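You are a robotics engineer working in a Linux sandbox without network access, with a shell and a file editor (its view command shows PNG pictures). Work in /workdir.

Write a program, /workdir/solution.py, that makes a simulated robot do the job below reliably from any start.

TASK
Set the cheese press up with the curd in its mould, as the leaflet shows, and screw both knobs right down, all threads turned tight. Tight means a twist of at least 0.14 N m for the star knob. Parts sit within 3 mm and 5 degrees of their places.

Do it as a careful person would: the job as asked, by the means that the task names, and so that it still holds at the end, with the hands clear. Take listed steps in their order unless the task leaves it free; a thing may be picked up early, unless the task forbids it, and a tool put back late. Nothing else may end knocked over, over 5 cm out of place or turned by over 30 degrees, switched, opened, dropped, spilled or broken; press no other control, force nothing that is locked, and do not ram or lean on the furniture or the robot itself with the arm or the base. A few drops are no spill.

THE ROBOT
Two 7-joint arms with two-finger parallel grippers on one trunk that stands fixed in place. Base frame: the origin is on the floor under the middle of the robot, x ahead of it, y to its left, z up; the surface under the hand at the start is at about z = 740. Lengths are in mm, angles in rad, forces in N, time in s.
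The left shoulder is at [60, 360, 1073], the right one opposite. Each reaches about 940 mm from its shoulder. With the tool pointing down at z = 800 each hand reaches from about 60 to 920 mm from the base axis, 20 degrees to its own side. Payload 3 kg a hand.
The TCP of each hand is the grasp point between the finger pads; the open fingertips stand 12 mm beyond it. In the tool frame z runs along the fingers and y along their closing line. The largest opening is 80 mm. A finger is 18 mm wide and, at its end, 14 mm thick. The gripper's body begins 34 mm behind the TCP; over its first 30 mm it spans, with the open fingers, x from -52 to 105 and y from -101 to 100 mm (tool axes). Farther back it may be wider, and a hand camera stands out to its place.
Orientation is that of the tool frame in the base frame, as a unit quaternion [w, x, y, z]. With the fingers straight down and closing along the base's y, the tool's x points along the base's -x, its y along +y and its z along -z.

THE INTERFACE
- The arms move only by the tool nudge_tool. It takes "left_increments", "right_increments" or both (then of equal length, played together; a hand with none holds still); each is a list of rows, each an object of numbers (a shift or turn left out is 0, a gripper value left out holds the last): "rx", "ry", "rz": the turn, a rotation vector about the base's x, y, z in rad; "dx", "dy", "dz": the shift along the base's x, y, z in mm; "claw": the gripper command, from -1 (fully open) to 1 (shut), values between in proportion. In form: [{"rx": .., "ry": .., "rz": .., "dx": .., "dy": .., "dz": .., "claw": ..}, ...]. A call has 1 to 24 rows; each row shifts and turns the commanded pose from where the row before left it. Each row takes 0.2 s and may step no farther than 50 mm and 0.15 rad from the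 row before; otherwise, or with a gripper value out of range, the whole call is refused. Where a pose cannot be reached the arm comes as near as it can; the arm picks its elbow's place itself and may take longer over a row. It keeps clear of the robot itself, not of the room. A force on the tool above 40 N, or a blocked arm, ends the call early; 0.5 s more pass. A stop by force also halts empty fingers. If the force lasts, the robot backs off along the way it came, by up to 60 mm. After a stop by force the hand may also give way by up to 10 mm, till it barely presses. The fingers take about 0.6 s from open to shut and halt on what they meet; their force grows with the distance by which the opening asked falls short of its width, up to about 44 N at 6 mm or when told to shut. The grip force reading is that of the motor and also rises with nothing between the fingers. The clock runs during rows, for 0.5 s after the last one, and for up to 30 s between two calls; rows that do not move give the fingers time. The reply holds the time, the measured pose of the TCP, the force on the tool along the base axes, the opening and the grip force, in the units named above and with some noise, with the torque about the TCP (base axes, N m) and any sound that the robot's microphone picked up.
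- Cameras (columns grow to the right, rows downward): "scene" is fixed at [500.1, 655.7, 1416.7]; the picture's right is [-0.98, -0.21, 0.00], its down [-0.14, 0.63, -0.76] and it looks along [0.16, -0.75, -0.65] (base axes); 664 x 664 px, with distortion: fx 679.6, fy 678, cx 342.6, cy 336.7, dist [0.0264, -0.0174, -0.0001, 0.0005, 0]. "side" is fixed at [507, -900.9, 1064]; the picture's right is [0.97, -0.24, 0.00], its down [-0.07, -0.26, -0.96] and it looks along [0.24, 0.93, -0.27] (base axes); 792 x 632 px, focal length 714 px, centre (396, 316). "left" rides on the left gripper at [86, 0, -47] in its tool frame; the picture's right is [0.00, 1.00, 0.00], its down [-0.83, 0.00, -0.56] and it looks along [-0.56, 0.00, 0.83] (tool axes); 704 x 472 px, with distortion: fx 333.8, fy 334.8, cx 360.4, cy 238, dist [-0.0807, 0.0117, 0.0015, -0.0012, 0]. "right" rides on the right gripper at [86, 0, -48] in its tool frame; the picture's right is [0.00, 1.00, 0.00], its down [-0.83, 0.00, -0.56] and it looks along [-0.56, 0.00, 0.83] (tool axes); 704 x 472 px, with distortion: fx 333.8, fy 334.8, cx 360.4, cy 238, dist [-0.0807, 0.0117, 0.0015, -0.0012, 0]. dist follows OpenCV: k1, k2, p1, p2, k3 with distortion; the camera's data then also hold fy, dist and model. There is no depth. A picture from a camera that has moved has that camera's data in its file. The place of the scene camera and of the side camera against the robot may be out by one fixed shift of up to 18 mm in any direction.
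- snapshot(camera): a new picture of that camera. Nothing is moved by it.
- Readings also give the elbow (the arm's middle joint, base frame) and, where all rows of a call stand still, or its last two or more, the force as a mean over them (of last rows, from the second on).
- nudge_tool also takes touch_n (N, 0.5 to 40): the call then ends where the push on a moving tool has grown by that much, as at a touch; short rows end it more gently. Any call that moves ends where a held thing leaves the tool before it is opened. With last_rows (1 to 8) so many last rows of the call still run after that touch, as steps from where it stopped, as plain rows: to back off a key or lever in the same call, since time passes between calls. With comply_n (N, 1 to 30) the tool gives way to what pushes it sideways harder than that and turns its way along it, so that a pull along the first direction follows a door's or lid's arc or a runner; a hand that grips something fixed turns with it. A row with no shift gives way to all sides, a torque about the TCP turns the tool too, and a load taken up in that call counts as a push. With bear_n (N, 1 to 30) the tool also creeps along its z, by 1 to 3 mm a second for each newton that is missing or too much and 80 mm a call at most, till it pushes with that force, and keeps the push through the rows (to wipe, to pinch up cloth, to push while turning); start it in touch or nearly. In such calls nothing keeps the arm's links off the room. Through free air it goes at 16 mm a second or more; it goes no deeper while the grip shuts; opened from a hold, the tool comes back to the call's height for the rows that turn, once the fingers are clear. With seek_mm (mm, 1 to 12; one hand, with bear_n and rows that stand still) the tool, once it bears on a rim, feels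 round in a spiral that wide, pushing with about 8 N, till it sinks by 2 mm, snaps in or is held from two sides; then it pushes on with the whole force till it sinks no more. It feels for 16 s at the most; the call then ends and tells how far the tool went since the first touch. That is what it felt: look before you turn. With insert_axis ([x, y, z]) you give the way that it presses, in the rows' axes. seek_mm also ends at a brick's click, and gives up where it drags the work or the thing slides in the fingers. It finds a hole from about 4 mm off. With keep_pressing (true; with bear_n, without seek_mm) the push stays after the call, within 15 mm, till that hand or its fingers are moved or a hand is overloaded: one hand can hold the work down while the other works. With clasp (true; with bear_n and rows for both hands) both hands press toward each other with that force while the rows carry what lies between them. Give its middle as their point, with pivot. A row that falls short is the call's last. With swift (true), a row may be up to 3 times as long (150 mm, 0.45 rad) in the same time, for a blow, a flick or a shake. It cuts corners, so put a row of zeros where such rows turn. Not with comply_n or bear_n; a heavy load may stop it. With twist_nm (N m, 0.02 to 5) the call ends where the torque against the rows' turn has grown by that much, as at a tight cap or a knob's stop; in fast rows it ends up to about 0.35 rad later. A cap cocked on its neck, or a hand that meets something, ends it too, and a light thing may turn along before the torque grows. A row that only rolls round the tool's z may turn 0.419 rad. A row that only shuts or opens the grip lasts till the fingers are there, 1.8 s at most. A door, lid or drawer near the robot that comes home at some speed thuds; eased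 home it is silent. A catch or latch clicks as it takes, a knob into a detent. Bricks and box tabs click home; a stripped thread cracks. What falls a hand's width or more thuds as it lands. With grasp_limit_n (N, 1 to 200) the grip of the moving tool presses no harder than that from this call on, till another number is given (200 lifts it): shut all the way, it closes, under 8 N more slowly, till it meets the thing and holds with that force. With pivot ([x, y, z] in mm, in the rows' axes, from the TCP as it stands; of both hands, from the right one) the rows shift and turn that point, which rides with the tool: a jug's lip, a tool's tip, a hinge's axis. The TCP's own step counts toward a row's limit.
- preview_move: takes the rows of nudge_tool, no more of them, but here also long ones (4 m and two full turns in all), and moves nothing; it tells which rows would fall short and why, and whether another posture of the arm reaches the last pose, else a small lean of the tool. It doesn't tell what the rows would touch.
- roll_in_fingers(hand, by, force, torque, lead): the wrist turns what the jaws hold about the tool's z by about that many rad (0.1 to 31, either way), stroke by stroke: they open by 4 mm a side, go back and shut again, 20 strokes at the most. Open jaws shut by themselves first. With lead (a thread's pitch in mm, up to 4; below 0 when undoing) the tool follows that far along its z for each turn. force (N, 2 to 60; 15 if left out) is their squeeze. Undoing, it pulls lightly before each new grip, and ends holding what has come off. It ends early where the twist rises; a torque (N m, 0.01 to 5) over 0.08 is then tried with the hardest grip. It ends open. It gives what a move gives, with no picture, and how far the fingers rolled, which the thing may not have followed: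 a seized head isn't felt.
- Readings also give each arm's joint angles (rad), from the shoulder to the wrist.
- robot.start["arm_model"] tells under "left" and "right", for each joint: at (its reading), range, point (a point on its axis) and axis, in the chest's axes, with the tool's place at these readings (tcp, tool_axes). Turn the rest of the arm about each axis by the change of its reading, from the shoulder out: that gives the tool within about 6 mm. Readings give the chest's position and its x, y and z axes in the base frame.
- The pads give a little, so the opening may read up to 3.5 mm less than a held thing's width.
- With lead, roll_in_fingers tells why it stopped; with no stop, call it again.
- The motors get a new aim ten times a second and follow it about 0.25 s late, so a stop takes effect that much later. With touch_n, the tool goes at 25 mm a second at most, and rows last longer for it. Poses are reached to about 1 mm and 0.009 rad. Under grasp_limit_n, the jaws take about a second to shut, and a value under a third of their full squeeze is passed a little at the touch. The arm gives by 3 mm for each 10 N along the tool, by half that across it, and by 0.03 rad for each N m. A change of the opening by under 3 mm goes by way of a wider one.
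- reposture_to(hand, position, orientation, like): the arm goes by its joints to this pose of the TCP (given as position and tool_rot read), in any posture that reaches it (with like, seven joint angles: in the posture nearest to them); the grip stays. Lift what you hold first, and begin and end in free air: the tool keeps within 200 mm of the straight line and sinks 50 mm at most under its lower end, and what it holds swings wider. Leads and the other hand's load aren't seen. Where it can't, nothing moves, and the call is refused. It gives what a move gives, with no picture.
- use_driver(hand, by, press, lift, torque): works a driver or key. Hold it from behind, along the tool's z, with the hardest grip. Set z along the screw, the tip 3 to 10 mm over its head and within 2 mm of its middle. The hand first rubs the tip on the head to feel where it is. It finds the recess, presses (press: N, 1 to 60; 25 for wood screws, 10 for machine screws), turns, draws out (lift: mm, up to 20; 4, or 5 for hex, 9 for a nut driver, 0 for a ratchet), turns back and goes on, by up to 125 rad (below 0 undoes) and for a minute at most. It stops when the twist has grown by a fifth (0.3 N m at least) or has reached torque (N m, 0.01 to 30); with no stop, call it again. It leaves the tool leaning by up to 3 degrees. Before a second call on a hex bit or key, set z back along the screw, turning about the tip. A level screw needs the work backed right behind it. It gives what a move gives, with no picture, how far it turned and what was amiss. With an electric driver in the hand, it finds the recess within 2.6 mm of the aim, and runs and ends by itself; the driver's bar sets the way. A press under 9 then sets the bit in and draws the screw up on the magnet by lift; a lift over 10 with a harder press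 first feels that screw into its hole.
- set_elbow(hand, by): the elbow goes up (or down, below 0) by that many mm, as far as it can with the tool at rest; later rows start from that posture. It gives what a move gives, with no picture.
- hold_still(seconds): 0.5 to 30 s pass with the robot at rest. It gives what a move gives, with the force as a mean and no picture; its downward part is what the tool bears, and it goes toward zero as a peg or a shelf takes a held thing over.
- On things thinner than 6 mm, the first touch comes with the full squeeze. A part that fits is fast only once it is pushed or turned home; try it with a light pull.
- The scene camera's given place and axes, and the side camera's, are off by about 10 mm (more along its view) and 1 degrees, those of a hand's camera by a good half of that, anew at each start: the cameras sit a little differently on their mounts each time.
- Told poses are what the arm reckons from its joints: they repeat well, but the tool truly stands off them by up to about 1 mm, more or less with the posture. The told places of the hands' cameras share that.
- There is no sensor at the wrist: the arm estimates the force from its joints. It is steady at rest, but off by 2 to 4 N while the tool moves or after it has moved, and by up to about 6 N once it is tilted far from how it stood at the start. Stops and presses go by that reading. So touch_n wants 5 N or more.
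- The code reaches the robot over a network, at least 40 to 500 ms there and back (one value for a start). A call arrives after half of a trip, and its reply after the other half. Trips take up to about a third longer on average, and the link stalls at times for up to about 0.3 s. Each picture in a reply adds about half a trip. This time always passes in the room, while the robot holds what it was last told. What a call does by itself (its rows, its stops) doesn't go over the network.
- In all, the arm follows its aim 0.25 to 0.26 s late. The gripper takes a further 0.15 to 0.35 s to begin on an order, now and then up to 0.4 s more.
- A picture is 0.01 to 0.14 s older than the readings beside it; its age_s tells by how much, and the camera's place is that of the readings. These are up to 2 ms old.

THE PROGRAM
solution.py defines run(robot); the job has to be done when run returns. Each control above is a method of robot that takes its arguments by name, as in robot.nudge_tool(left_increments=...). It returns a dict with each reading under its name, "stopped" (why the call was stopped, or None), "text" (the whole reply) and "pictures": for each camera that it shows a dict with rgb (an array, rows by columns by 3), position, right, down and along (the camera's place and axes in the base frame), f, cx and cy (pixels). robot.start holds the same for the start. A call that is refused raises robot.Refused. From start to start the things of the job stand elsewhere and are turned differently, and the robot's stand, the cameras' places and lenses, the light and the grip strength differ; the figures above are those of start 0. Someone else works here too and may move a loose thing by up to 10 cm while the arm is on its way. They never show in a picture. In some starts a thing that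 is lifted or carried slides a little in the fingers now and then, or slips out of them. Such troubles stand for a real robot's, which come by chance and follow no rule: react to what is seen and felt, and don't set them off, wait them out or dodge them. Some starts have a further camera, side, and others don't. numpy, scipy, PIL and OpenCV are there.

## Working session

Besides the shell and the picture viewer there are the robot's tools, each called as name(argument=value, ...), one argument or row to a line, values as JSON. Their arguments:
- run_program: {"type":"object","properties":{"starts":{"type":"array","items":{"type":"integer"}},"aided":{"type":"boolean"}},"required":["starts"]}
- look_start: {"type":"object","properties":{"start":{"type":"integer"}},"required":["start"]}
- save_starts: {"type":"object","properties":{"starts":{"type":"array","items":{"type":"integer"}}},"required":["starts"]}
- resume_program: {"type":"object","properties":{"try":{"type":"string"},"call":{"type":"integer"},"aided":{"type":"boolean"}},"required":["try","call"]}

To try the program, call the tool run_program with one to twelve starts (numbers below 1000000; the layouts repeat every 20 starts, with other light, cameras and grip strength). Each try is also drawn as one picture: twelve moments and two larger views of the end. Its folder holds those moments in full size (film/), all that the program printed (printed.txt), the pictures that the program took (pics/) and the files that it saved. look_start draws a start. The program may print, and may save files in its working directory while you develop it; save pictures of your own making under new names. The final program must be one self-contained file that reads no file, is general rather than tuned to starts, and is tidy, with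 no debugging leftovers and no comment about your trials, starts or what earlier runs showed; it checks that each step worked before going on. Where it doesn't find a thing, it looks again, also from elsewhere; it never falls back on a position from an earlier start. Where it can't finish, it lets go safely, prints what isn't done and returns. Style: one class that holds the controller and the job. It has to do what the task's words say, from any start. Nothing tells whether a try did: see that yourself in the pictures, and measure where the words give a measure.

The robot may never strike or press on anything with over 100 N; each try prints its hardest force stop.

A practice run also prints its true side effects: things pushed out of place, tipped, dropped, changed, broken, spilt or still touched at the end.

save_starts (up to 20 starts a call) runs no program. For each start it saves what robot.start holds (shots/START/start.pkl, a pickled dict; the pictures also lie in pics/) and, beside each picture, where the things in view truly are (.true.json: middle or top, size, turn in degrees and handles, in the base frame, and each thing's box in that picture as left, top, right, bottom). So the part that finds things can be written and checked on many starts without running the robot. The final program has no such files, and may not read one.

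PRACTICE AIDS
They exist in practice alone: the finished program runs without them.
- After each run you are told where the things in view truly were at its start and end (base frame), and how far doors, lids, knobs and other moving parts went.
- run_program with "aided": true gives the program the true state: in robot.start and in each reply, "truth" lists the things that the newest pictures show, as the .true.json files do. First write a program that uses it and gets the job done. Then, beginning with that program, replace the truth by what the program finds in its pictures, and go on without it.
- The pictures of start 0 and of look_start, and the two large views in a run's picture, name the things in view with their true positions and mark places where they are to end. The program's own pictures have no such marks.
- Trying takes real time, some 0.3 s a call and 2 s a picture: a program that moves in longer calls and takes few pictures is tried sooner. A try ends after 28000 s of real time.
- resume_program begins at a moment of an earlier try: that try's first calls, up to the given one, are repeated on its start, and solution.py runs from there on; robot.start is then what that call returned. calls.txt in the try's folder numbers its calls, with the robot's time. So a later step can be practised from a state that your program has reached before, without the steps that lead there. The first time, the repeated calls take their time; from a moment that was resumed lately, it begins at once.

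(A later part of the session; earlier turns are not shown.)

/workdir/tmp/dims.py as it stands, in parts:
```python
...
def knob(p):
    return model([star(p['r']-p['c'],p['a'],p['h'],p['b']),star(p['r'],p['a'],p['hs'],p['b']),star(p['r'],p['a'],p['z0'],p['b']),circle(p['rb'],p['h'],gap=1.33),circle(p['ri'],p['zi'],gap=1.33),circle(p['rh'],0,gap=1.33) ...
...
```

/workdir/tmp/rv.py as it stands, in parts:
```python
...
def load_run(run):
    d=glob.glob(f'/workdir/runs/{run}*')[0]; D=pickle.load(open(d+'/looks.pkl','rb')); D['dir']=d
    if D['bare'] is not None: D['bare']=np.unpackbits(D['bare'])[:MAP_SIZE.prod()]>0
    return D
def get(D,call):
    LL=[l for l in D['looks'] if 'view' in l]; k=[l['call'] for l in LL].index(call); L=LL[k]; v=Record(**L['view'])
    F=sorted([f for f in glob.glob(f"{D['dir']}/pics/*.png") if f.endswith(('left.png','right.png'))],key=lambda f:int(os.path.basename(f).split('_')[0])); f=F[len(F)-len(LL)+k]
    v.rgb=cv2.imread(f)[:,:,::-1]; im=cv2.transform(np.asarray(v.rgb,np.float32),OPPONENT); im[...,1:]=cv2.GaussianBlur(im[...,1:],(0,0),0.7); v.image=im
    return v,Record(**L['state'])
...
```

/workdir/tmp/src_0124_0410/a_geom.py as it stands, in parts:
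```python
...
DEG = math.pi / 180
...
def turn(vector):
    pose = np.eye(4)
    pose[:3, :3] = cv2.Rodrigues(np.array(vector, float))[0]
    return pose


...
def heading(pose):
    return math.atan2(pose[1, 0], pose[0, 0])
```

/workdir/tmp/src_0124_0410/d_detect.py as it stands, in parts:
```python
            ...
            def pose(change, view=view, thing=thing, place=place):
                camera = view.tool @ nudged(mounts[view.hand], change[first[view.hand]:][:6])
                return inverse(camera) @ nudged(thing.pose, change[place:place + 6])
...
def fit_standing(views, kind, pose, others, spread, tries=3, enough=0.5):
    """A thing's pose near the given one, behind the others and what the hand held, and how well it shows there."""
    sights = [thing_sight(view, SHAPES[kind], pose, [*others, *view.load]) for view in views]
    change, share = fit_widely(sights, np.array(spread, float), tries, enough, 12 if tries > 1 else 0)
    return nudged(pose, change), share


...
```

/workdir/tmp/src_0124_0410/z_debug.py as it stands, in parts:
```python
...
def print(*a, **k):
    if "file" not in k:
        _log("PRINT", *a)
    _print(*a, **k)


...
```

View /workdir/runs/022_start104/film.png

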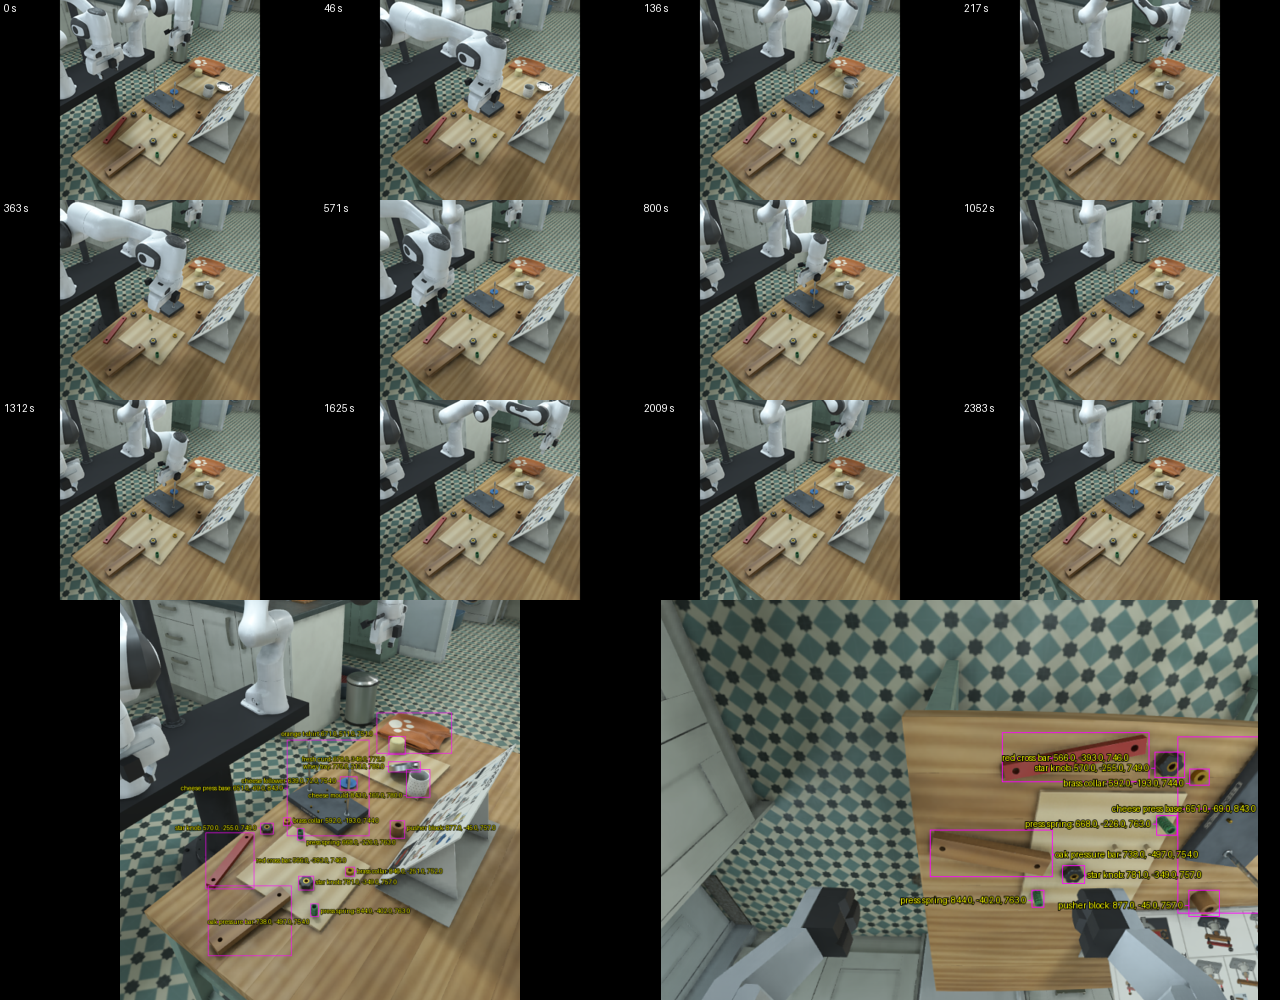

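```bash
cd /workdir && tail -52 runs/022_start107/log.txt | cut -c1-200; python3 tmp/rv.py 022_start104 150 152 2>&1 | tail -3
```

```text
[863]       stroke 15 [806.6, -24.7, 950.4] F [-1.7, -3.8, 3.4] T [0.08, 0.19, -0.07] w 34.5
[864]     stroked [2.1 0. ] grip 20 after open [806.6, -24.7, 950.3] 47.5 [0.0, 0.0, 0.5] knob [806.1 -23.7 931.6] h79.8 t0.0
[865]   short right [-0.79  1.97 -0.9 ][0.2 0.1 0. ] goal [806.19 -23.07 950.  ] stretch [691.08] roll [-1.23] q [0.272, 0.934, 0.154, 1.037, 0.288, 0.979, -1.18]
[867]     fit_standing knob n1 0.69 [-0.2   0.41 -0.13][-0.1  0.  -0.7]
[869]     shut w 34.5 g 18.9
[870]       stroke 15 [807.1, -25.5, 949.3] F [4.5, -2.0, 2.4] T [0.1, 0.09, 0.04] w 34.5
[871]     stroked [2.08 0.  ] grip 20 after open [807.1, -25.4, 949.3] 48.4 [-0.1, -1.1, 1.4] knob [805.9 -23.3 931. ] h-40.2 t0.0
[874]     fit_standing knob n1 0.72 [ 0.39 -0.27  0.07][-0.   0.   0.2]
[876]     shut w 34.5 g 18.6
[877]       stroke 15 [807.5, -25.5, 949.7] F [-0.2, -2.2, 4.5] T [-0.13, 0.14, -0.13] w 34.5
[878]     stroked [2.1 0. ] grip 20 after open [807.5, -25.5, 949.7] 47.5 [1.4, 0.4, 0.0] knob [806.3 -23.5 930.7] h-160.1 t0.0
[879]   short right [-0.98  1.23 -1.61][-0.6 -0.5  0.4] goal [806.38 -22.93 949.11] stretch [691.37] roll [-1.24] q [0.239, 0.934, 0.213, 1.051, 0.218, 0.962, -1.161]
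[881]     fit_standing knob n1 0.71 [-0.12  0.22 -0.01][-0.   0.   1.7]
[883]     shut w 34.5 g 19.0
[884]       stroke 16 [807.5, -25.8, 949.1] F [0.6, -2.3, 3.7] T [0.11, 0.25, -0.12] w 34.5
[885]     stroked [2.12 0.  ] grip 20 after open [806.8, -23.9, 947.4] 48.4 [1.3, -1.0, 1.9] knob [806.2 -23.3 930.3] h80.1 t0.0
[888]     fit_standing knob n1 0.73 [ 0.07 -0.2   0.14][ 0.  -0.1 -2. ]
[889]     shut w 34.5 g 18.9
[890]       stroke 15 [806.7, -24.9, 948.2] F [-2.9, -6.6, 2.4] T [0.18, 0.32, -0.02] w 34.5
[891]     stroked [2.06 0.  ] grip 20 after open [806.7, -25.0, 948.3] 48.4 [1.9, -0.9, 0.0] knob [806.2 -23.5 930. ] h-39.9 t0.0
[892]   short right [-0.73  2.21 -0.51][-0.1  0.   0.2] goal [806.33 -22.91 948.41] stretch [691.46] roll [-1.24] q [0.229, 0.944, 0.232, 1.037, 0.208, 0.972, -1.152]
[894]     fit_standing knob n1 0.69 [-0.31 -0.09 -0.  ][-0.1 -0.   0.8]
[896]     shut w 34.5 g 19.0
[897]       stroke 16 [807.1, -25.3, 947.1] F [3.1, -1.1, 1.9] T [0.18, 0.05, 0.08] w 34.5
[898]     stroked [2.11 0.  ] grip 20 after open [806.7, -24.1, 946.1] 48.4 [1.0, -2.2, -1.5] knob [805.9 -23.6 929.6] h-160.0 t0.0
[901]     fit_standing knob n1 0.69 [-0.17 -0.01 -0.05][-0.  -0.1  0.2]
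[902]     shut w 34.5 g 18.9
[903]       stroke 15 [806.5, -23.3, 948.0] F [0.2, -1.6, 1.5] T [0.2, -0.03, 0.03] w 34.1
[903]   ! nudge_tool stopped in row 7 (right hand): the torque grew by the amount asked; the commanded pose is now the measured one [] [806.5, -23.3, 948.0] F [0.2, -1.6, 1.5] w 34.1
[904]     stroked [0.65 1.  ] grip 20 after open [806.5, -23.4, 947.9] 48.0 [-1.9, -1.2, 1.3] knob [805.7 -23.6 929.4] h162.9 t0.0
[907]     fit_standing knob n1 0.60 [ 0.24 -0.26 -0.1 ][ 0.1 -0.   2.4]
[908]     shut w 33.9 g 26.1
[909]       stroke 3 [806.6, -24.0, 948.0] F [2.2, -2.1, 1.4] T [0.13, -0.17, 0.1] w 33.7
[910]     stroked [0.39 0.  ] grip 30 after open [806.6, -24.0, 947.9] 48.6 [-1.4, -1.0, 0.6] knob [806.  -23.9 929.2] h142.7 t0.0
[913]     fit_standing knob n1 0.77 [-0.69 -0.29  0.32][ -0.1  -0.  -19.6]
[915]     shut w 34.3 g 25.8
[916]       stroke 3 [806.1, -24.0, 947.9] F [2.6, -0.8, 2.0] T [0.06, 0.05, 0.43] w 34.1
[917]     stroked [0.38 0.  ] grip 30 after open [805.6, -23.6, 946.9] 48.0 [-1.2, -0.4, 1.9] knob [805.3 -24.2 929.5] h101.3 t0.0
[920]     fit_standing knob n1 0.60 [ 0.1   0.03 -0.29][0.1 0.1 5.6]
[922]     shut w 33.4 g 26.7
[923]       stroke 3 [806.3, -24.1, 947.4] F [1.0, -0.7, 0.1] T [0.15, -0.04, 0.23] w 34.1
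[924]     stroked [0.41 0.  ] grip 30 after open [806.2, -24.1, 947.4] 48.0 [-0.7, -1.7, -0.6] knob [805.4 -24.1 929.1] h83.5 t0.0
[927]     fit_standing knob n1 0.63 [-0.92 -0.44  0.36][ 0.  -0.1 -9.3]
[929]     shut w 33.4 g 26.8
[930]       stroke 3 [805.3, -24.0, 947.9] F [1.2, -1.6, 2.3] T [0.2, -0.17, 0.08] w 33.9
[931]     stroked [0.4 0. ] grip 30 after open [805.1, -23.9, 946.9] 47.7 [-1.4, -2.5, 0.7] knob [804.5 -24.6 929.4] h51.3 t0.0
[934]     fit_standing knob n1 0.65 [0.13 0.13 0.16][-0.   0.   9.5]
[934]   check_seated
[937]     fit_standing base n1 0.73 [-1.19 -0.26 -0.85][-0.   0.  -0.7]
[937]     fit_standing knob n1 0.70 [-0.43  0.12 -0.78][-0.1 -0.1  2.1]
[940] PRINT The press is set up and both knobs are tight.
[940] end t 1609.8 cpu 137.20240479699999
    LL=[l for l in D['looks'] if 'view' in l]; k=[l['call'] for l in LL].index(call); L=LL[k]; v=Record(**L['view'])
                                                 ~~~~~~~~~~~~~~~~~~~~~~~~~~~~~^^^^^^
ValueError: 150 is not in list
```

```bash
cd /workdir && cat src/d_detect.py
```

```text
# ---------------------------------------------------------------- finding things on the table

TABLE, BOARD = 740.0, 7.7
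AREA = (520.0, 1040.0, -700.0, 660.0)
CELL = 1.6
PARTS = {"tray": 1, "mould": 1, "curd": 1, "follower": 1, "pusher": 1, "oak bar": 1, "spring": 2, "red bar": 1,
         "collar": 2, "knob": 2}
GROUNDS = ("base", "square board", "peg board")
ROUND = ("mould", "curd", "follower", "pusher", "spring", "collar")
EITHER_WAY_UP = ("mould", "curd", "pusher", "spring", "collar")

# Against the bare table: log brightness, log red over green, log green over blue; then how far brightness strays.
COLOURS = {
    "base": (-0.29, -0.29, -0.40, 0.35), "tray": (0.15, -0.25, -0.34, 0.7), "mould": (0.45, -0.21, -0.33, 0.4),
    "curd": (0.41, -0.17, -0.11, 0.25), "follower": (0.07, -0.63, -0.68, 0.4), "pusher": (-0.03, 0.05, 0.01, 0.3),
    "oak bar": (-0.2, 0.06, 0.04, 0.3), "spring": (-0.25, -0.63, 0.0, 0.5), "red bar": (-0.35, 0.62, -0.27, 0.4),
    "collar": (-0.2, 0.01, 0.62, 0.6), "knob": (-0.65, -0.26, -0.38, 0.45), "square board": (0.19, -0.11, -0.12, 0.25),
    "peg board": (0.19, -0.11, -0.12, 0.25), "leaflet": (0.35, -0.21, -0.33, 0.4), "table": (0.0, 0.0, 0.0, 0.35),
}


def stance(kind, pose):
    """The pose, shifted so that the part's middle is over the origin and its lowest point is level with it."""
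    shape = SHAPES[kind]
    return shift(*-carry(pose, shape.height / 2 * Z)[:2], -carry(pose, shape.skin)[:, 2].min()) @ pose


def rest(level, turns=1, span=math.pi, pose=shift(), basin=0):
    """A way to lie: with its clearest outline at that level, and tried at so many headings.
    A part comes to lie so if it is let go tipped by less than the basin, in degrees, from that pose."""
    return Record(level=level, pose=pose, basin=basin * DEG, tip=angle_between(pose[:3, 2], Z),
                  headings=(np.arange(turns) - turns // 2) * span / turns)


def fallen(kind, tip, level, turns, span=math.pi, basin=8):
    return rest(level, turns, span, stance(kind, turn(tip * DEG * Y)), basin)


# The first way is the right one; parts that have slipped from the fingers may lie in the others.
RESTS = {
    "base": [rest(22, 60)], "tray": [rest(16, 24, 2 * math.pi)], "oak bar": [rest(18, 60)], "red bar": [rest(12, 60)],
    "mould": [rest(64, basin=32), fallen("mould", 90, 38, 18)],
    "curd": [rest(46, basin=32), fallen("curd", 90, 32, 18)],
    "follower": [rest(7, basin=72), fallen("follower", 137, 22, 24, 2 * math.pi)],
    "pusher": [rest(35, basin=32), fallen("pusher", 90, 25, 18)],
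    "spring": [rest(28, basin=20), fallen("spring", 90, 9, 15)],
    "collar": [rest(9, basin=45), fallen("collar", 90, 13, 12)],
    "knob": [rest(18, 4, math.pi / 3, basin=28), fallen("knob", 45, 16, 18, 2 * math.pi, 15),
             fallen("knob", 90, 28, 18, 2 * math.pi, 16), fallen("knob", 180, 11, 4, math.pi / 3)],
    "square board": [rest(8, 30, math.pi / 2)], "peg board": [rest(8, 60)],
    "leaflet": [rest(2, 21, 0.5, shift(z=2) @ turn(-57 * DEG * Y))],
}


def log_colour(image):
    logs = np.log(np.maximum(cv2.transform(image, np.linalg.inv(OPPONENT)), 0) + 6)
    return cv2.transform(logs, np.array([[1 / 3, 1 / 3, 1 / 3], [1, -1, 0], [0, 1, -1]]))


def likeness(colour, kind):
    """From 0 to 1, how much these colours, taken against the table's, are those of the kind."""
    *mean, stray = COLOURS[kind]
    spread = 0.055 + 0.16 * math.hypot(*mean[1:])
    return np.exp(-0.5 * (((colour - np.float32(mean)) / np.float32([stray, spread, spread])) ** 2).sum(-1))


def fingers_in(view):
    """The fingers and their pose in the camera's frame."""
    return fingers(view.opening), inverse(view.camera) @ view.tool


def beside_fingers(view):
    """A mask of the pixels that the fingers leave free."""
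    mask = np.ones(view.image.shape[:2], np.uint8)
    shape, pose = fingers_in(view)
    for low, high in shape.boxes:
        corners = project(view, carry(pose, list(itertools.product(*zip(low - 1.5, high + 1.5)))))
        cv2.fillConvexPoly(mask, cv2.convexHull(corners.astype(np.int32)), 0)
    return mask


def from_above(view, height):
    """The picture redrawn on a level plane, with the weight that each cell of it deserves."""
    x, y = np.meshgrid(*[np.arange(low + 1.5 * CELL, high, 4 * CELL) for low, high in (AREA[:2], AREA[2:])])
    points = carry(inverse(view.camera), np.stack([x, y, height + 0 * x], -1))
    weight = (points[..., 2] > 0.5 * np.abs(points[..., :2]).max(-1)) * (300 / np.linalg.norm(points, axis=-1)) ** 4
    pixels, weight = (cv2.resize(a.astype(np.float32), None, fx=4, fy=4) for a in (project(view, points), weight))
    free = cv2.remap(beside_fingers(view), pixels, None, cv2.INTER_NEAREST)
    return sample(view, pixels), np.minimum(weight, 2) * cv2.erode(free, np.ones((3, 3), np.uint8))


def table_colour(views):
    """The colour of the bare table in these pictures: the middle one of their wood colours."""
    colours = np.vstack([log_colour(image)[weight > 0.2] for image, weight in (from_above(view, TABLE) for view in views)])
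    return np.median(colours[(colours[:, 1] > 0.12) & (colours[:, 2] > 0.15)], 0)


def plan_view(views, kind, height):
    """What the views agree on in a level plane: the direction of its edges, and where it has the kind's colour."""
    edges, colour, total = 0.0, 0.0, 0.02
    for view in views:
        image, weight = from_above(view, height)
        dx, dy = (cv2.Sobel(image, cv2.CV_32F, k, 1 - k) / (8 * (image[..., :1] + 30)) for k in (1, 0))
        xx, yy, xy = (dx * dx).sum(-1), (dy * dy).sum(-1), (dx * dy).sum(-1)
        edges = edges + np.stack([xx - yy, 2 * xy]) * weight / (xx + yy + 0.03 ** 2)
        colour = colour + likeness(log_colour(image) - view.table, kind) * weight
        total = total + weight
    return Record(edges=edges / total, colour=colour / total)


def stencil(points, values, half):
    grid = np.zeros((2 * half + 1, 2 * half + 1), np.float32)
    cells = np.clip(np.rint(points[:, :2] / CELL).astype(int) + half, 0, 2 * half)
    np.add.at(grid, (cells[:, 1], cells[:, 0]), values / len(points))
    return grid


def guesses(kind, way, views, ground, count):
    """The poses at which the outline and the colour of a shape that lies that way best meet the plan view."""
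    shape, pose, plan = SHAPES[kind], way.pose, plan_view(views, kind, ground + way.level)
    eye = carry(inverse(pose), 1e4 * Z)
    edges = edges_from(shape, eye)
    edges = edges[~hidden(shape, edges[:, :3], eye)]
    points, tangents, face = carry(pose, edges[:, :3]), edges[:, 3:] @ pose[:3, :3].T, carry(pose, shape.skin[::3])
    near = (np.abs(points[:, 2] - way.level) < 7) & (np.abs(tangents[:, 2]) < 0.9)
    points, tangents, face = points[near], tangents[near], face[np.abs(face[:, 2] - way.level - 19) < 21]
    reach, scores = np.linalg.norm(np.vstack([points, face])[:, :2], axis=1).max(), []
    half, plain = int(reach / CELL) + 7, kind in PARTS and way.tip > 0  # A plain outline must also stand out.

    def meeting(image, weights):
        return cv2.filter2D(image, -1, weights, borderType=cv2.BORDER_CONSTANT)

    for angle in way.headings:
        border, inside = carry(turn(angle * Z), points), stencil(carry(turn(angle * Z), face), 1.0, half)
        double = 2 * (np.arctan2(tangents[:, 0], -tangents[:, 1]) + angle)
        outline = sum(meeting(channel, stencil(border, values, half) - plain * values.mean() * inside)
                      for channel, values in zip(plan.edges, (np.cos(double), np.sin(double))))
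        filling = meeting(plan.colour, inside - 0.7 * plain * stencil(circle(reach + 8, 0), 1.0, half))
        scores.append(np.maximum(outline, 0) * np.maximum(filling, 0))
    best, found = np.max(scores, 0), []
    for _ in range(count):
        row, column = np.unravel_index(best.argmax(), best.shape)
        angle = way.headings[np.argmax([score[row, column] for score in scores])]
        place = shift(AREA[0] + CELL * column, AREA[2] + CELL * row, ground)
        found.append((float(best[row, column]), place @ turn(angle * Z) @ pose))
        cv2.circle(best, (int(column), int(row)), int(min(shape.radius, 25) / CELL) + 2, 0, -1)
    return found


def thing_sight(view, shape, pose, others=(), first=0):
    """A shape in a view, behind the fingers and other things; six parameters from the first on move it."""
    back = inverse(view.camera)
    blockers = [fingers_in(view)] + [(SHAPES[other.kind], back @ other.pose) for other in others]
    return Record(view=view, shape=shape, blockers=blockers, depends=range(first, first + 6),
                  pose=lambda change: back @ nudged(pose, change[first:first + 6]))


def showing(views, kind, pose):
    """The views that show this thing best."""
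    def distance(view):
        middle = carry(inverse(view.camera) @ pose, SHAPES[kind].height / 2 * Z)
        inside = middle[2] > 20 and in_picture(view, project(view, middle), -SHAPES[kind].radius / 2)
        return np.linalg.norm(middle) if inside else math.inf
    ranked = sorted(views, key=distance)
    return [view for view in ranked[:5] if distance(view) < min(650, 1.7 * distance(ranked[0]) + 150)]


def colour_share(sights, kind):
    """How much the visible surface of the sighted thing has the colour of its kind."""
    shares = []
    for sight in sights:
        pose, shape = sight.pose(np.zeros(6)), sight.shape
        skin = shape.skin[::len(shape.skin) // 300]
        points = carry(pose, skin[~hidden(shape, skin, inverse(pose)[:3, 3])])
        pixels = project(sight.view, points)
        keep = in_picture(sight.view, pixels) & (points[:, 2] > 20)
        for other, where in sight.blockers:
            keep &= ~hidden(other, carry(inverse(where), points), inverse(where)[:3, 3], 0.4)
        if keep.any():
            shares.append(likeness(log_colour(sample(sight.view, pixels[None, keep]))[0] - sight.view.table, kind))
    return float(np.concatenate(shares).mean()) if shares else 0.0


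def ground_under(points, others):
    """The height of the table, a board or the base's plate at these points."""
    heights = np.full(len(points), TABLE)
    for other in others:
        if other.kind in GROUNDS:
            (_, high), = SHAPES[other.kind].boxes
            inside = (np.abs(carry(inverse(other.pose), points)[:, :2]) < high[:2]).all(1)
            heights[inside] = np.maximum(heights[inside], TABLE + high[2])
    return heights


def resting(kind, way, pose, others, sway):
    """How a thing that lies that way, with its outline about where the pose has it, rests on the ground.
    Over an edge it tips as if its weight were shifted by sway."""
    seen = carry(pose @ inverse(way.pose), way.level * Z)
    level = turn(heading(pose @ inverse(way.pose)) * Z)
    skin = carry(level @ way.pose, SHAPES[kind].skin[::3])
    skin, lean = skin[skin[:, 2] < skin[:, 2].min() + 8], np.eye(4)
    lowest, slope = skin[:, 2].min(), 0 if way.tip else 0.55
    for _ in range(2):
        foot = seen - way.level * lean[:3, 2]
        needed = ground_under(skin + foot, others) - skin[:, 2] + lowest
        plane = linprog([1, *sway], -np.c_[np.ones(len(skin)), skin[:, :2]], -needed,
                        bounds=[(None, None), (-slope, slope), (-slope, slope)]).x
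        lean = turn_between(Z, [-plane[1], -plane[2], 1])
    return shift(*(seen - way.level * lean[:3, 2])[:2], plane[0]) @ lean @ level @ way.pose


def way_of(kind, pose):
    return min(RESTS[kind], key=lambda way: abs(way.pose[2, 2] - pose[2, 2]))


def leans(way, pose):
    return (pose @ inverse(way.pose))[2, 2] < 0.9995


def tray_heading(views, pose):
    """The tray's pose, turned about its axis to where its spout and its pins show best."""
    turned = [pose @ turn(angle * DEG * Z) for angle in range(-27, 28, 3)]
    fits = [fit([thing_sight(view, TRAY_MARKS, one) for view in views], [0.3, 0.3, 0.2, 0, 0, 0.03]) for one in turned]
    best = np.argmax([share for _, share in fits])
    return turned[best] @ turn(fits[best][0][5] * Z)


def settle(kind, pose, views, others=(), slack=3.0):
    """Fits a thing to the views: resting on the ground or, where that shows clearly better, leaning freely."""
    shape, views, way, seeds = SHAPES[kind], showing(views, kind, pose), way_of(kind, pose), []
    for x, y in ((0, 0), (2, 2), (-2, 2), (-2, -2), (2, -2)) if kind in PARTS else ():
        seed = resting(kind, way, shift(-x, -y) @ pose, others, (3 * x, 3 * y))
        if all(np.abs(difference(seed, other)[2:] * (0.5, 30, 30, 0)).max() > 1 for other in seeds):
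            seeds.append(seed)
    if not seeds or pose[2, 3] > seeds[0][2, 3] + 10 or leans(way, pose):
        seeds.append(pose)
    if kind == "knob" and 0 < way.tip < 3:  # On its rim it rolls like a wheel.
        seeds = [seed @ turn(angle * DEG * Z) for seed in seeds[::max(1, len(seeds) - 1)] for angle in (0, 30, 15, 45)]
    spin = 0.0 if kind in ROUND and pose[2, 2] > 0.7 else min(0.15, 2 * slack / shape.radius)
    blockers, tried = [other for other in others if other.kind == "base" or other.pose[2, 3] > TABLE + DECK], []

    def attempt(seed, rise, lean, tries, handicap):
        sights = [thing_sight(view, shape, seed, blockers) for view in views]
        change, share = fit_widely(sights, np.array([slack, slack, rise, lean, lean, spin]), tries, 0.62)
        share *= abs(angle_between(nudged(seed, change)[:3, 2], Z) - way.tip) < max(way.basin + 0.1, 0.4)
        tried.append((share - handicap, share, nudged(seed, change)))

    for seed in seeds:
        attempt(seed, *((1.2, 0.03) if leans(way, seed) and kind in PARTS else (0.7, 0.003)), 2, 0.01 * min(len(tried), 3))
    if kind in PARTS and not way.tip and 0.3 < max(entry[1] for entry in tried) < 0.6:
        attempt(max(tried, key=lambda entry: entry[0])[2], 4, min(0.15, 9 / shape.radius), 3, 0.1)
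    _, share, pose = max(tried, key=lambda entry: entry[0])
    if kind == "tray":
        pose, share = fit_standing(views, kind, tray_heading(views, pose), blockers, [1, 1, 0.5, 0.005, 0.005, 0.01], 1)
    colour = colour_share([thing_sight(view, shape, pose, blockers) for view in views], kind)
    return Record(kind=kind, pose=pose, share=share, colour=colour, score=share * math.sqrt(colour))


def sure(thing):
    return thing.share > 0.42 and thing.colour > (0.03 if thing.share > 0.6 else 0.1)


def overlap(thing, other):
    """Whether two things would stand in the same place."""
    middle = carry(inverse(other.pose) @ thing.pose, SHAPES[thing.kind].height / 2 * Z)
    if other.kind == "leaflet":
        return abs(middle[1]) < SHAPES["leaflet"].radius and middle[2] < 14
    reach = np.clip(max(SHAPES[thing.kind].radius, SHAPES[other.kind].radius), 14, 20)
    return np.linalg.norm(middle - SHAPES[other.kind].height / 2 * Z) < reach and (thing.kind in PARTS) == (other.kind in PARTS)


def distinct(things, others):
    """The things that stand neither where an earlier one does, nor where one of the others does."""
    kept = []
    for thing in things:
        if not any(overlap(thing, other) for other in [*kept, *others]):
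            kept.append(thing)
    return kept


def detect(kind, views, count, others, way=0, grounds=(0, BOARD)):
    """So many of the likeliest things of a kind that lie that way in the views, best first, apart from the others."""
    found = []
    for ground in grounds if kind in PARTS else (0,):
        found += guesses(kind, RESTS[kind][way], views, TABLE + ground, 8 if kind in PARTS else 1)
    things = []
    for likelihood, pose in sorted(found, key=lambda guess: -guess[0]):
        clear = [thing for thing in things if thing.share > 0.55 and thing.colour > 0.15]
        if len(clear) >= count or len(things) >= 8 or likelihood < (0.02 if way else 0.04):
            break
        if not any(overlap(Record(kind=kind, pose=pose), other) for other in [*clear, *others]):
            things.append(settle(kind, pose, views, others))
    return distinct(sorted(things, key=lambda thing: -thing.score), others)[:count]


def detect_anyhow(kind, views, others):
    """The likeliest things of a kind, best first, whichever way they lie."""
    found = [thing for way in range(len(RESTS[kind])) for thing in detect(kind, views, 2, others, way, (0, BOARD, DECK))]
    return distinct(sorted(found, key=lambda thing: 0.02 * bool(way_of(kind, thing.pose).tip) - thing.share - sure(thing)), [])


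def confirm(guess, views, others):
    """The thing that views from nearby show best at about the place of a guess."""
    found = [settle(guess.kind, guess.pose, views, others), *detect_anyhow(guess.kind, views, others)]
    return max((thing for thing in found if np.linalg.norm((thing.pose - guess.pose)[:2, 3]) < 60), key=lambda thing: thing.share)


def face_pins(base, views):
    """Turns the base round if its pins show better at the other side."""
    pins = model([circle(2.9, z, x, y, 1.0) for x, y in BASE_PINS for z in (DECK, DECK + 7)],
                 [(x, y, 0, 2.9, DECK, DECK + 8) for x, y in BASE_PINS])
    base.pose = max((base.pose, base.pose @ turn(math.pi * Z)), key=lambda pose: fit(
        [thing_sight(view, pins, pose) for view in showing(views, "base", pose)], [0.5, 0.5, 0.5, 0, 0, 0])[1])


def adjust(views, mounts, things):
    """Fits the cameras' mounts and the things' poses together to all views, and gives the mounts."""
    first = {hand: 6 * k for k, hand in enumerate(mounts)}
    sights = [pad_sight(view, mounts[view.hand], first[view.hand]) for view in views]
    for place, thing in zip(itertools.count(6 * len(mounts), 6), things):
        for view in showing(views, thing.kind, thing.pose):
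            def pose(change, view=view, thing=thing, place=place):
                camera = view.tool @ nudged(mounts[view.hand], change[first[view.hand]:][:6])
                return inverse(camera) @ nudged(thing.pose, change[place:place + 6])
            sights.append(Record(view=view, shape=SHAPES[thing.kind], blockers=[fingers_in(view)], pose=pose,
                                 depends=np.r_[first[view.hand] + np.arange(6), place + np.arange(6)]))
    spreads = [[1, 1, 1, 0.008, 0.008, 0.008]] * len(mounts)
    spreads += [[2, 2, 0.7, 0.002, 0.002, 0 if thing.kind in ROUND else 0.01] for thing in things]
    changes = fit(sights, np.ravel(spreads))[0].reshape(-1, 6)
    for thing, change in zip(things, changes[len(mounts):]):
        thing.pose = nudged(thing.pose, change)
    return {hand: nudged(mounts[hand], change) for hand, change in zip(mounts, changes)}


def clasped(kind, grip):
    """A part's pose in the tool's frame as the shut pads square it: a frame between the pads, and the part in that."""
    pads = carry(inverse(grip), 5 * Z)
    middle = np.array([pads[0] * kind.endswith("bar"), 0, pads[2]])
    frame, axis = shift(*carry(grip, middle)), unit(grip[:3, 2] * (1, 0, 1))
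    frame[:3, :3] = np.c_[np.cross(Y, axis), Y, axis]
    frame[1, 3] = math.copysign(50.5, frame[1, 3]) if kind == "tray" else 0
    spin = heading(inverse(frame) @ grip)
    if kind.endswith("bar"):
        spin = math.pi * round(spin / math.pi)
    return frame, turn(spin * Z) @ shift(*-middle)


def fit_held(view, kind, grip):
    """A held part's pose in the tool's frame and how well it shows there: as it was, unless it has clearly slid."""
    shape = COIL if kind == "spring" else SHAPES[kind]
    squash = np.diag([1, min(1, (view.opening - 0.5) / 54.2) if kind == "curd" else 1, 1, 1])
    spin = {"tray": 0.03, "knob": 0.1, "spring": 0.5}.get(kind, 0.0 if kind in ROUND else 0.006)
    spread = np.array([1.0, 0.4, 1.0, 0.03 if kind == "tray" else 0.008, 0.025, spin])

    def attempt(grip, wider, tries):
        frame, local = clasped(kind, grip)
        seen = inverse(view.camera) @ view.tool @ frame
        sight = Record(view=view, shape=shape, blockers=[fingers_in(view)], depends=range(6),
                       pose=lambda change: seen @ nudged(np.eye(4), change) @ squash @ local)
        change, share = fit_widely([sight], spread * (wider, 1, wider, 1, wider, 1), tries, 1.0, 7 + 2 * wider)
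        return frame @ nudged(np.eye(4), change) @ local, share

    def best(wider, tries):
        grips = [grip @ turn(k * math.pi / 3 * Z) for k in range(6 if kind == "spring" else 1)]
        found = max((attempt(one, wider, tries // len(grips) + 1) for one in grips), key=lambda entry: entry[1])
        if kind == "tray":
            found = inverse(view.tool) @ tray_heading([view], view.tool @ found[0]), found[1]
        return attempt(found[0], 1, 1) if kind == "tray" or wider > 1 else found

    steady, slid = best(1, 1), best(5, 30)
    found, share = slid if slid[1] > steady[1] + 0.05 else steady
    return found @ turn(-heading(inverse(grip) @ found) * (kind in ROUND) * Z), share


def fit_standing(views, kind, pose, others, spread, tries=3, enough=0.5):
    """A thing's pose near the given one, behind the others and what the hand held, and how well it shows there."""
    sights = [thing_sight(view, SHAPES[kind], pose, [*others, *view.load]) for view in views]
    change, share = fit_widely(sights, np.array(spread, float), tries, enough, 12 if tries > 1 else 0)
    return nudged(pose, change), share


def in_sight(views, thing, others):
    """Whether enough of a thing's edges would show in these views to fit it."""
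    sights = [thing_sight(view, SHAPES[thing.kind], thing.pose, [*others, *view.load]) for view in views]
    traced = linearise(sights, np.zeros(6), 5)
    return traced is not None and len(traced.places) >= 20


def fit_rod_tops(views, base, rods):
    """The base's pose, shifted so that the tops of these rods are just where the views show them."""
    sights = []
    for view, x in itertools.product(views, rods):
        sights.append(thing_sight(view, SHAPES["rod top"], base, view.load))
        sights[-1].pose = lambda change, pose=sights[-1].pose, x=x: pose(change) @ shift(x)
    change, share = fit(sights, [0.7, 0.7, 0.5, 0, 0, 0.003 * (len(rods) - 1)])
    return nudged(base, change), share
```

```bash
cd /workdir && cat tmp/rv.py; cat src/c_vision.py | sed -n 95,217p
```

```text
from dev import *
import json
def load_run(run):
    d=glob.glob(f'/workdir/runs/{run}*')[0]; D=pickle.load(open(d+'/looks.pkl','rb')); D['dir']=d
    if D['bare'] is not None: D['bare']=np.unpackbits(D['bare'])[:MAP_SIZE.prod()]>0
    return D
def get(D,call):
    LL=[l for l in D['looks'] if 'view' in l]; k=[l['call'] for l in LL].index(call); L=LL[k]; v=Record(**L['view'])
    F=sorted([f for f in glob.glob(f"{D['dir']}/pics/*.png") if f.endswith(('left.png','right.png'))],key=lambda f:int(os.path.basename(f).split('_')[0])); f=F[len(F)-len(LL)+k]
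    v.rgb=cv2.imread(f)[:,:,::-1]; im=cv2.transform(np.asarray(v.rgb,np.float32),OPPONENT); im[...,1:]=cv2.GaussianBlur(im[...,1:],(0,0),0.7); v.image=im
    return v,Record(**L['state'])
def state(D,call):
    return Record(**[l for l in D['looks'] if l['call']<=call][-1]['state'])
def items(v,S,only=None):
    back=inverse(v.camera); T=[]
    for t in S.things:
        pose=v.tool@S.held.grip if S.held and t is S.held.part else t.pose
        if only is None or t.kind in only: T.append((SHAPES[t.kind],back@pose))
    return [(s,p,[fingers_in(v)]+[o for o in T if o[1] is not p]) for s,p in T]
def full(v,its,gamma=0.8):
    im=(255*(v.rgb[:,:,::-1]/255.)**gamma).astype(np.uint8).copy()
    for shape,pose,bl in its:
        t=trace(v,shape,pose,bl,3)
        if t is None: continue
        ok=(t.strength*np.exp(-0.5*(t.places/0.8)**2)).max(1)
        for (x,y),o in zip(t.pixels,ok): cv2.circle(im,(int(x*16),int(y*16)),12,(0,255,0) if o>0.4 else (255,0,255),-1,cv2.LINE_AA,4)
    return im[::-1,::-1]
if __name__=='__main__':
    D=load_run(sys.argv[1]); ims=[]
    for a in sys.argv[2:]:
        raw=a.endswith('r'); v,S=get(D,int(a.rstrip('r'))); ims.append(full(v,[] if raw else items(v,S)))
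    grid(ims,'tmp/m1.png',min(2,len(ims)),1.0 if len(ims)<=4 else 0.75)
    edges = edges[~hidden(shape, edges[:, :3], eye)]
    points = carry(pose, edges[:, :3])
    pixels = project(view, points)
    along = project(view, points + 0.1 * edges[:, 3:] @ pose[:3, :3].T) - pixels
    scale = np.linalg.norm(along, axis=1) * points[:, 2] / (0.1 * view.focus[0])
    keep = in_picture(view, pixels) & (points[:, 2] > 20) & (scale > 0.3)
    for other, where in blockers:
        back = inverse(where)
        keep &= ~hidden(other, carry(back, points), back[:3, 3], 0.4)
    if keep.sum() < 6:
        return None
    pixels, along = pixels[keep], unit(along[keep])
    normals = along[:, ::-1] * (1, -1)
    offsets = np.arange(-reach - 1, reach + 1.01, 0.5)
    grid = pixels[:, None] + offsets[:, None] * normals[:, None]
    profile = sum(sample(view, grid + side * along[:, None]) for side in (-0.9, 0.0, 0.9)) / 3
    slope = np.linalg.norm(profile[:, 3:] - profile[:, :-3], axis=2) / 1.5
    contrast = slope / (0.5 * (profile[:, 3:, 0] + profile[:, :-3, 0]) + 30)
    left, middle, right = slope[:, :-2], slope[:, 1:-1], slope[:, 2:]
    nearby = cv2.dilate(slope, np.ones((1, 11), np.uint8))[:, 1:-1]
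    strength = contrast[:, 1:-1] ** 2
    strength = strength / (strength + 0.03 ** 2) * ((middle > left) & (middle >= right) & (middle > 0.35 * nearby))
    places = offsets[2:-3] + 0.25 + 0.25 * (right - left) / np.maximum(2 * middle - left - right, 1e-6)
    best = np.argsort(-strength, axis=1)[:, :6]
    return Record(points=edges[keep, :3], pixels=pixels, normals=normals, reach=reach,
                  places=np.take_along_axis(places, best, 1), strength=np.take_along_axis(strength, best, 1))


def linearise(sights, change, reach):
    """Traces every sight, and gives how far each edge point moves across its edge for each parameter."""
    traces = []
    for sight in sights:
        pose = sight.pose(change)
        found = trace(sight.view, sight.shape, pose, sight.blockers, reach)
        if found is None:
            continue
        found.rates = np.zeros((len(found.points), len(change)))
        for k in sight.depends:
            moved = carry(sight.pose(change + 1e-4 * np.eye(len(change))[k]), found.points)
            found.rates[:, k] = ((project(sight.view, moved) - found.pixels) * found.normals).sum(1) / 1e-4
        traces.append(found)
    if not traces:
        return None
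    joined = {key: np.vstack([getattr(t, key) for t in traces]) for key in ("rates", "places", "strength")}
    weights = np.concatenate([np.full(len(t.points), min(1.0, 40 / len(t.points))) for t in traces])
    return Record(weights=weights, **joined)


def agreement(traced, step, width):
    """For each edge point and picture edge near it, how well they meet after a step of the parameters."""
    misses = (traced.rates @ step)[:, None] - traced.places
    return misses, traced.strength * np.exp(-0.5 * (misses / width) ** 2)


def search(sights, change, spread, reach):
    """A random search for the parameters that lay most edge points on picture edges."""
    draws = np.random.default_rng(0).standard_normal((5, 700, len(change)))
    for scale, width in ((1.0, 1.6), (0.4, 1.2)):
        traced = linearise(sights, change, reach)
        if traced is None:
            break
        offsets = np.arange(-reach, reach + 0.01, 0.5)
        table = (traced.strength[:, :, None] * np.exp(-0.5 * ((offsets - traced.places[:, :, None]) / width) ** 2))
        table = np.pad(table.max(1) - 0.5 * table.max(1).mean(1, keepdims=True), ((0, 0), (1, 1)))
        seeds, rows = np.zeros((1, len(change))), np.arange(len(table))
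        for draw, narrowing in zip(draws, (0.7, 0.35, 0.2, 0.1, 0.05)):
            steps = np.vstack([seeds, np.resize(seeds, draw.shape) + draw * spread * scale * narrowing])
            cells = np.clip(np.rint(2 * (steps @ traced.rates.T + reach) + 1), 0, table.shape[1] - 1).astype(int)
            score = table[rows, cells].mean(1) - 0.004 * (((change + steps) / spread) ** 2).sum(1)
            seeds = steps[np.argsort(-score)[:max(1, int(60 * narrowing))]]
        change = change + seeds[0]
    return change


def fit(sights, spread, reach=0, change=None):
    """Fits parameters, each known to about its spread, so that the models' edges meet the pictures'.
    Gives them and the share of the visible edge points that then lie on an edge."""
    spread = np.maximum(np.array(spread, float), 1e-6)
    change = np.zeros(len(spread)) if change is None else change
    if reach:
        change = search(sights, change, spread, reach)
    for widths in ((2.0, 1.5, 1.2, 1.0), (1.0, 0.8, 0.7, 0.6), (0.6, 0.6, 0.6)):
        traced = linearise(sights, change, 5)
        if traced is None:
            return change, 0.0
        step = np.zeros(len(spread))
        for width in widths:
            misses, meets = agreement(traced, step, width)
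            shares = meets / (meets.sum(1, keepdims=True) + 0.15) * (traced.weights / (0.6 * width) ** 2)[:, None]
            normal = traced.rates.T @ (traced.rates * shares.sum(1, keepdims=True)) + np.diag(spread ** -2.0)
            step -= np.linalg.solve(normal, traced.rates.T @ (shares * misses).sum(1) + (change + step) / spread ** 2)
        change = change + step
    return change, float(agreement(traced, step, 0.8)[1].max(1).sum() / (len(traced.places) + 3))


def fit_widely(sights, spread, tries, enough, reach=12):
    """Fits from several starting points, until one gives a good enough share. Gives the best."""
    seeds = np.random.default_rng(1).uniform(-1.8, 1.8, (tries, len(spread))) * spread
    best = None
    for seed in seeds * np.minimum(1, np.arange(tries) / 4)[:, None]:
        found = fit(sights, spread, reach, seed)
        if best is None or found[1] > best[1] + 0.02:
            best = found
        if best[1] >= enough:
            break
    return best


def pad_sight(view, mount, first=0):
    """The finger pads in a view; six parameters from the first on move the camera on its mount."""
    return Record(view=view, shape=pad_marks(view.opening), blockers=[], depends=range(first, first + 6),
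                  pose=lambda change: inverse(nudged(mount, change[first:first + 6])))


def mount_from_pads(views):
    """How a camera sits on its hand, by where it sees the finger pads."""
    sights, found = [pad_sight(view, CAMERA_MOUNT) for view in views], []
    for size, tries in ((5, 60), (9, 300), (15, 1200)):
        spread = np.array([size, 0.7 * size, size, 0.007, 0.007, 0.007])
        found.append(fit(sights, spread, 0, fit_widely(sights[::2], spread, tries, 0.85, 16)[0]))
        if found[-1][1] > 0.8:
            break
    return nudged(CAMERA_MOUNT, max(found, key=lambda entry: entry[1])[0])
```

```bash
cd /workdir && export OMP_NUM_THREADS=1 && cat > tmp/kn5.py <<'E'
from rv import *
import re
for run in sys.argv[1:]:
    D=load_run(run); L=open(D['dir']+'/log.txt').read().split('\n')
    calls=[]
    for i,l in enumerate(L):
        if 'stroked' in l:
            nx=next((x for x in L[i+1:i+6] if 'fit_standing knob' in x),None)
            if nx and ('grip 30' in l or any('grip 30' in x for x in L[i+1:i+8])): calls.append((int(nx[1:nx.index(']')]),l.split('stroked')[1][:22],nx.split('n1')[1]))
    print(run)
    for c,a,b in calls:
        v,S=get(D,c); knob=S.fitted[-1]
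        out=[]
        for k in range(6):
            p,s=fit_standing([v],"knob",knob.pose@turn(k*10*DEG*Z),[S.base],[1,1,0.4,0.002,0.002,0.1],1)
            out.append(((heading(p)-heading(knob.pose))/DEG%60,s))
        out.sort(key=lambda e:-e[1])
        print(c,a,b[:5],b.split()[-1],' '.join(f'{h:.1f}:{s:.2f}' for h,s in out))
E
python3 tmp/kn5.py 022_start107 022_start106 022_start110 022_start101 022_start109 2>&1 | cut -c1-200
```

```text
022_start107
641  [1.01 1.  ] grip 20 a  0.74 -0.] 60.0:0.74 60.0:0.74 59.9:0.74 19.5:0.40 30.3:0.40 39.8:0.39
647  [0.4 0. ] grip 30 aft  0.72 -0.1] 60.0:0.73 0.2:0.72 59.9:0.72 29.5:0.44 18.1:0.43 40.4:0.41
730  [2.09 0.  ] grip 20 a  0.71 14.5] 14.5:0.71 14.5:0.71 59.8:0.45 29.8:0.44 51.3:0.42 38.8:0.41
737  [0.39 0.  ] grip 30 a  0.71 16.1] 16.2:0.71 16.1:0.71 0.5:0.42 40.0:0.42 30.9:0.41 48.8:0.39
907  [0.65 1.  ] grip 20 a  0.60 2.4] 20.4:0.70 19.9:0.70 19.5:0.70 20.5:0.68 2.4:0.59 47.1:0.55
913  [0.39 0.  ] grip 30 a  0.77 -19.6] 40.5:0.78 40.1:0.78 39.7:0.78 38.2:0.74 42.3:0.72 15.1:0.62
920  [0.38 0.  ] grip 30 a  0.60 5.6] 20.0:0.70 21.1:0.70 20.7:0.70 21.1:0.68 3.1:0.59 42.4:0.56
927  [0.41 0.  ] grip 30 a  0.63 -9.3] 39.1:0.76 38.3:0.75 38.9:0.74 38.5:0.74 20.2:0.61 6.9:0.59
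934  [0.4 0. ] grip 30 aft  0.65 9.5] 11.3:0.67 10.3:0.66 14.8:0.65 10.3:0.64 4.3:0.63 36.6:0.54
022_start106
638  [2.07 1.  ] grip 20 a  0.72 21.8] 21.7:0.72 21.9:0.72 21.8:0.72 31.0:0.40 59.8:0.39 50.9:0.37
645  [0.39 0.  ] grip 30 a  0.73 22.1] 22.2:0.73 22.2:0.73 22.1:0.73 3.3:0.40 40.5:0.37 51.9:0.37
799  [2.09 0.  ] grip 20 a  0.72 11.6] 11.5:0.72 11.7:0.72 11.7:0.72 28.0:0.39 54.7:0.36 41.4:0.34
806  [0.4 0. ] grip 30 aft  0.75 13.4] 13.4:0.75 13.3:0.75 13.4:0.75 27.7:0.41 56.2:0.40 41.6:0.38
022_start110
581  [0.08 1.  ] grip 20 a  0.72 8.3] 8.3:0.72 8.3:0.72 8.2:0.72 23.3:0.42 53.0:0.42 35.1:0.39
588  [0.39 0.  ] grip 30 a  0.70 14.9] 15.0:0.70 14.9:0.70 15.2:0.68 15.0:0.68 37.2:0.44 44.5:0.41
703  [0.37 1.  ] grip 20 a  0.70 0.6] 0.7:0.70 0.6:0.70 0.6:0.69 19.9:0.41 31.7:0.40 40.8:0.39
709  [0.4 0. ] grip 30 aft  0.69 -0.1] 59.8:0.70 59.9:0.69 59.9:0.69 39.3:0.42 18.6:0.41 29.5:0.40
768  [2.07 1.  ] grip 20 a  0.63 0.5] 0.5:0.63 0.6:0.63 0.5:0.63 40.7:0.34 29.8:0.33 20.6:0.32
774  [0.4 0. ] grip 30 aft  0.68 10.5] 10.5:0.68 10.3:0.68 10.5:0.68 53.3:0.41 26.1:0.41 41.3:0.39
022_start101
576  [2.11 0.  ] grip 20 a  0.68 -24.5] 34.4:0.77 34.5:0.77 34.3:0.77 34.1:0.77 28.6:0.64 50.5:0.52
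583  [0.38 0.  ] grip 30 a  0.71 19.7] 20.3:0.71 19.8:0.71 20.0:0.71 20.2:0.71 18.8:0.65 52.4:0.50
692  [0.68 1.  ] grip 20 a  0.66 0.3] 0.3:0.66 0.4:0.65 0.3:0.65 39.7:0.39 30.0:0.39 18.9:0.36
698  [0.4 0. ] grip 30 aft  0.67 -0.2] 59.8:0.67 59.9:0.67 59.8:0.66 39.7:0.36 29.1:0.36 19.0:0.36
750  [1.26 1.  ] grip 20 a  0.63 -0.1] 59.9:0.63 59.9:0.63 59.9:0.63 15.5:0.41 40.7:0.41 31.2:0.41
756  [0.41 0.  ] grip 30 a  0.66 ] 59.9:0.66 0.1:0.66 0.0:0.66 16.6:0.41 41.7:0.40 28.4:0.40
762  [0.35 1.  ] grip 20 a  0.67 -0.1] 59.9:0.68 59.9:0.67 59.8:0.67 29.7:0.38 43.1:0.38 19.4:0.37
768  [0.4 0. ] grip 30 aft  0.65 0.1] 0.2:0.65 0.1:0.65 60.0:0.65 42.5:0.37 20.7:0.37 30.4:0.36
817  [2.09 0.  ] grip 20 a  0.68 3.5] 3.5:0.70 3.5:0.68 3.5:0.68 40.8:0.38 21.5:0.36 32.4:0.36
824  [0.39 0.  ] grip 30 a  0.68 22.1] 22.2:0.68 22.2:0.68 9.5:0.40 6.4:0.39 52.1:0.37 41.2:0.37
022_start109
515  [0.76 1.  ] grip 20 a  0.70 0.2] 0.2:0.70 0.2:0.70 0.3:0.70 28.6:0.38 17.6:0.37 42.6:0.37
521  [0.4 0. ] grip 30 aft  0.72 0.1] 0.0:0.73 0.1:0.72 0.1:0.72 43.6:0.37 16.0:0.36 30.7:0.34
608  [1.8 1. ] grip 20 aft  0.71 0.1] 0.2:0.71 0.0:0.71 0.1:0.71 17.9:0.40 39.2:0.37 32.3:0.37
614  [0.4 0. ] grip 30 aft  0.72 12.8] 12.8:0.72 12.8:0.72 12.8:0.72 30.0:0.40 57.5:0.39 41.5:0.38
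774  [1.82 1.  ] grip 20 a  0.74 0.5] 0.5:0.74 0.5:0.74 0.4:0.74 39.3:0.41 30.8:0.40 20.6:0.39
781  [0.39 0.  ] grip 30 a  0.74 1.3] 1.3:0.74 1.3:0.74 1.2:0.73 31.7:0.39 42.7:0.38 19.4:0.37
787  [0.27 1.  ] grip 20 a  0.72 15.6] 15.6:0.72 15.7:0.72 16.1:0.68 39.4:0.42 0.8:0.42 47.5:0.38
794  [0.39 0.  ] grip 30 a  0.72 22.2] 22.2:0.72 22.3:0.72 22.1:0.71 4.0:0.38 42.7:0.36 52.6:0.35
```

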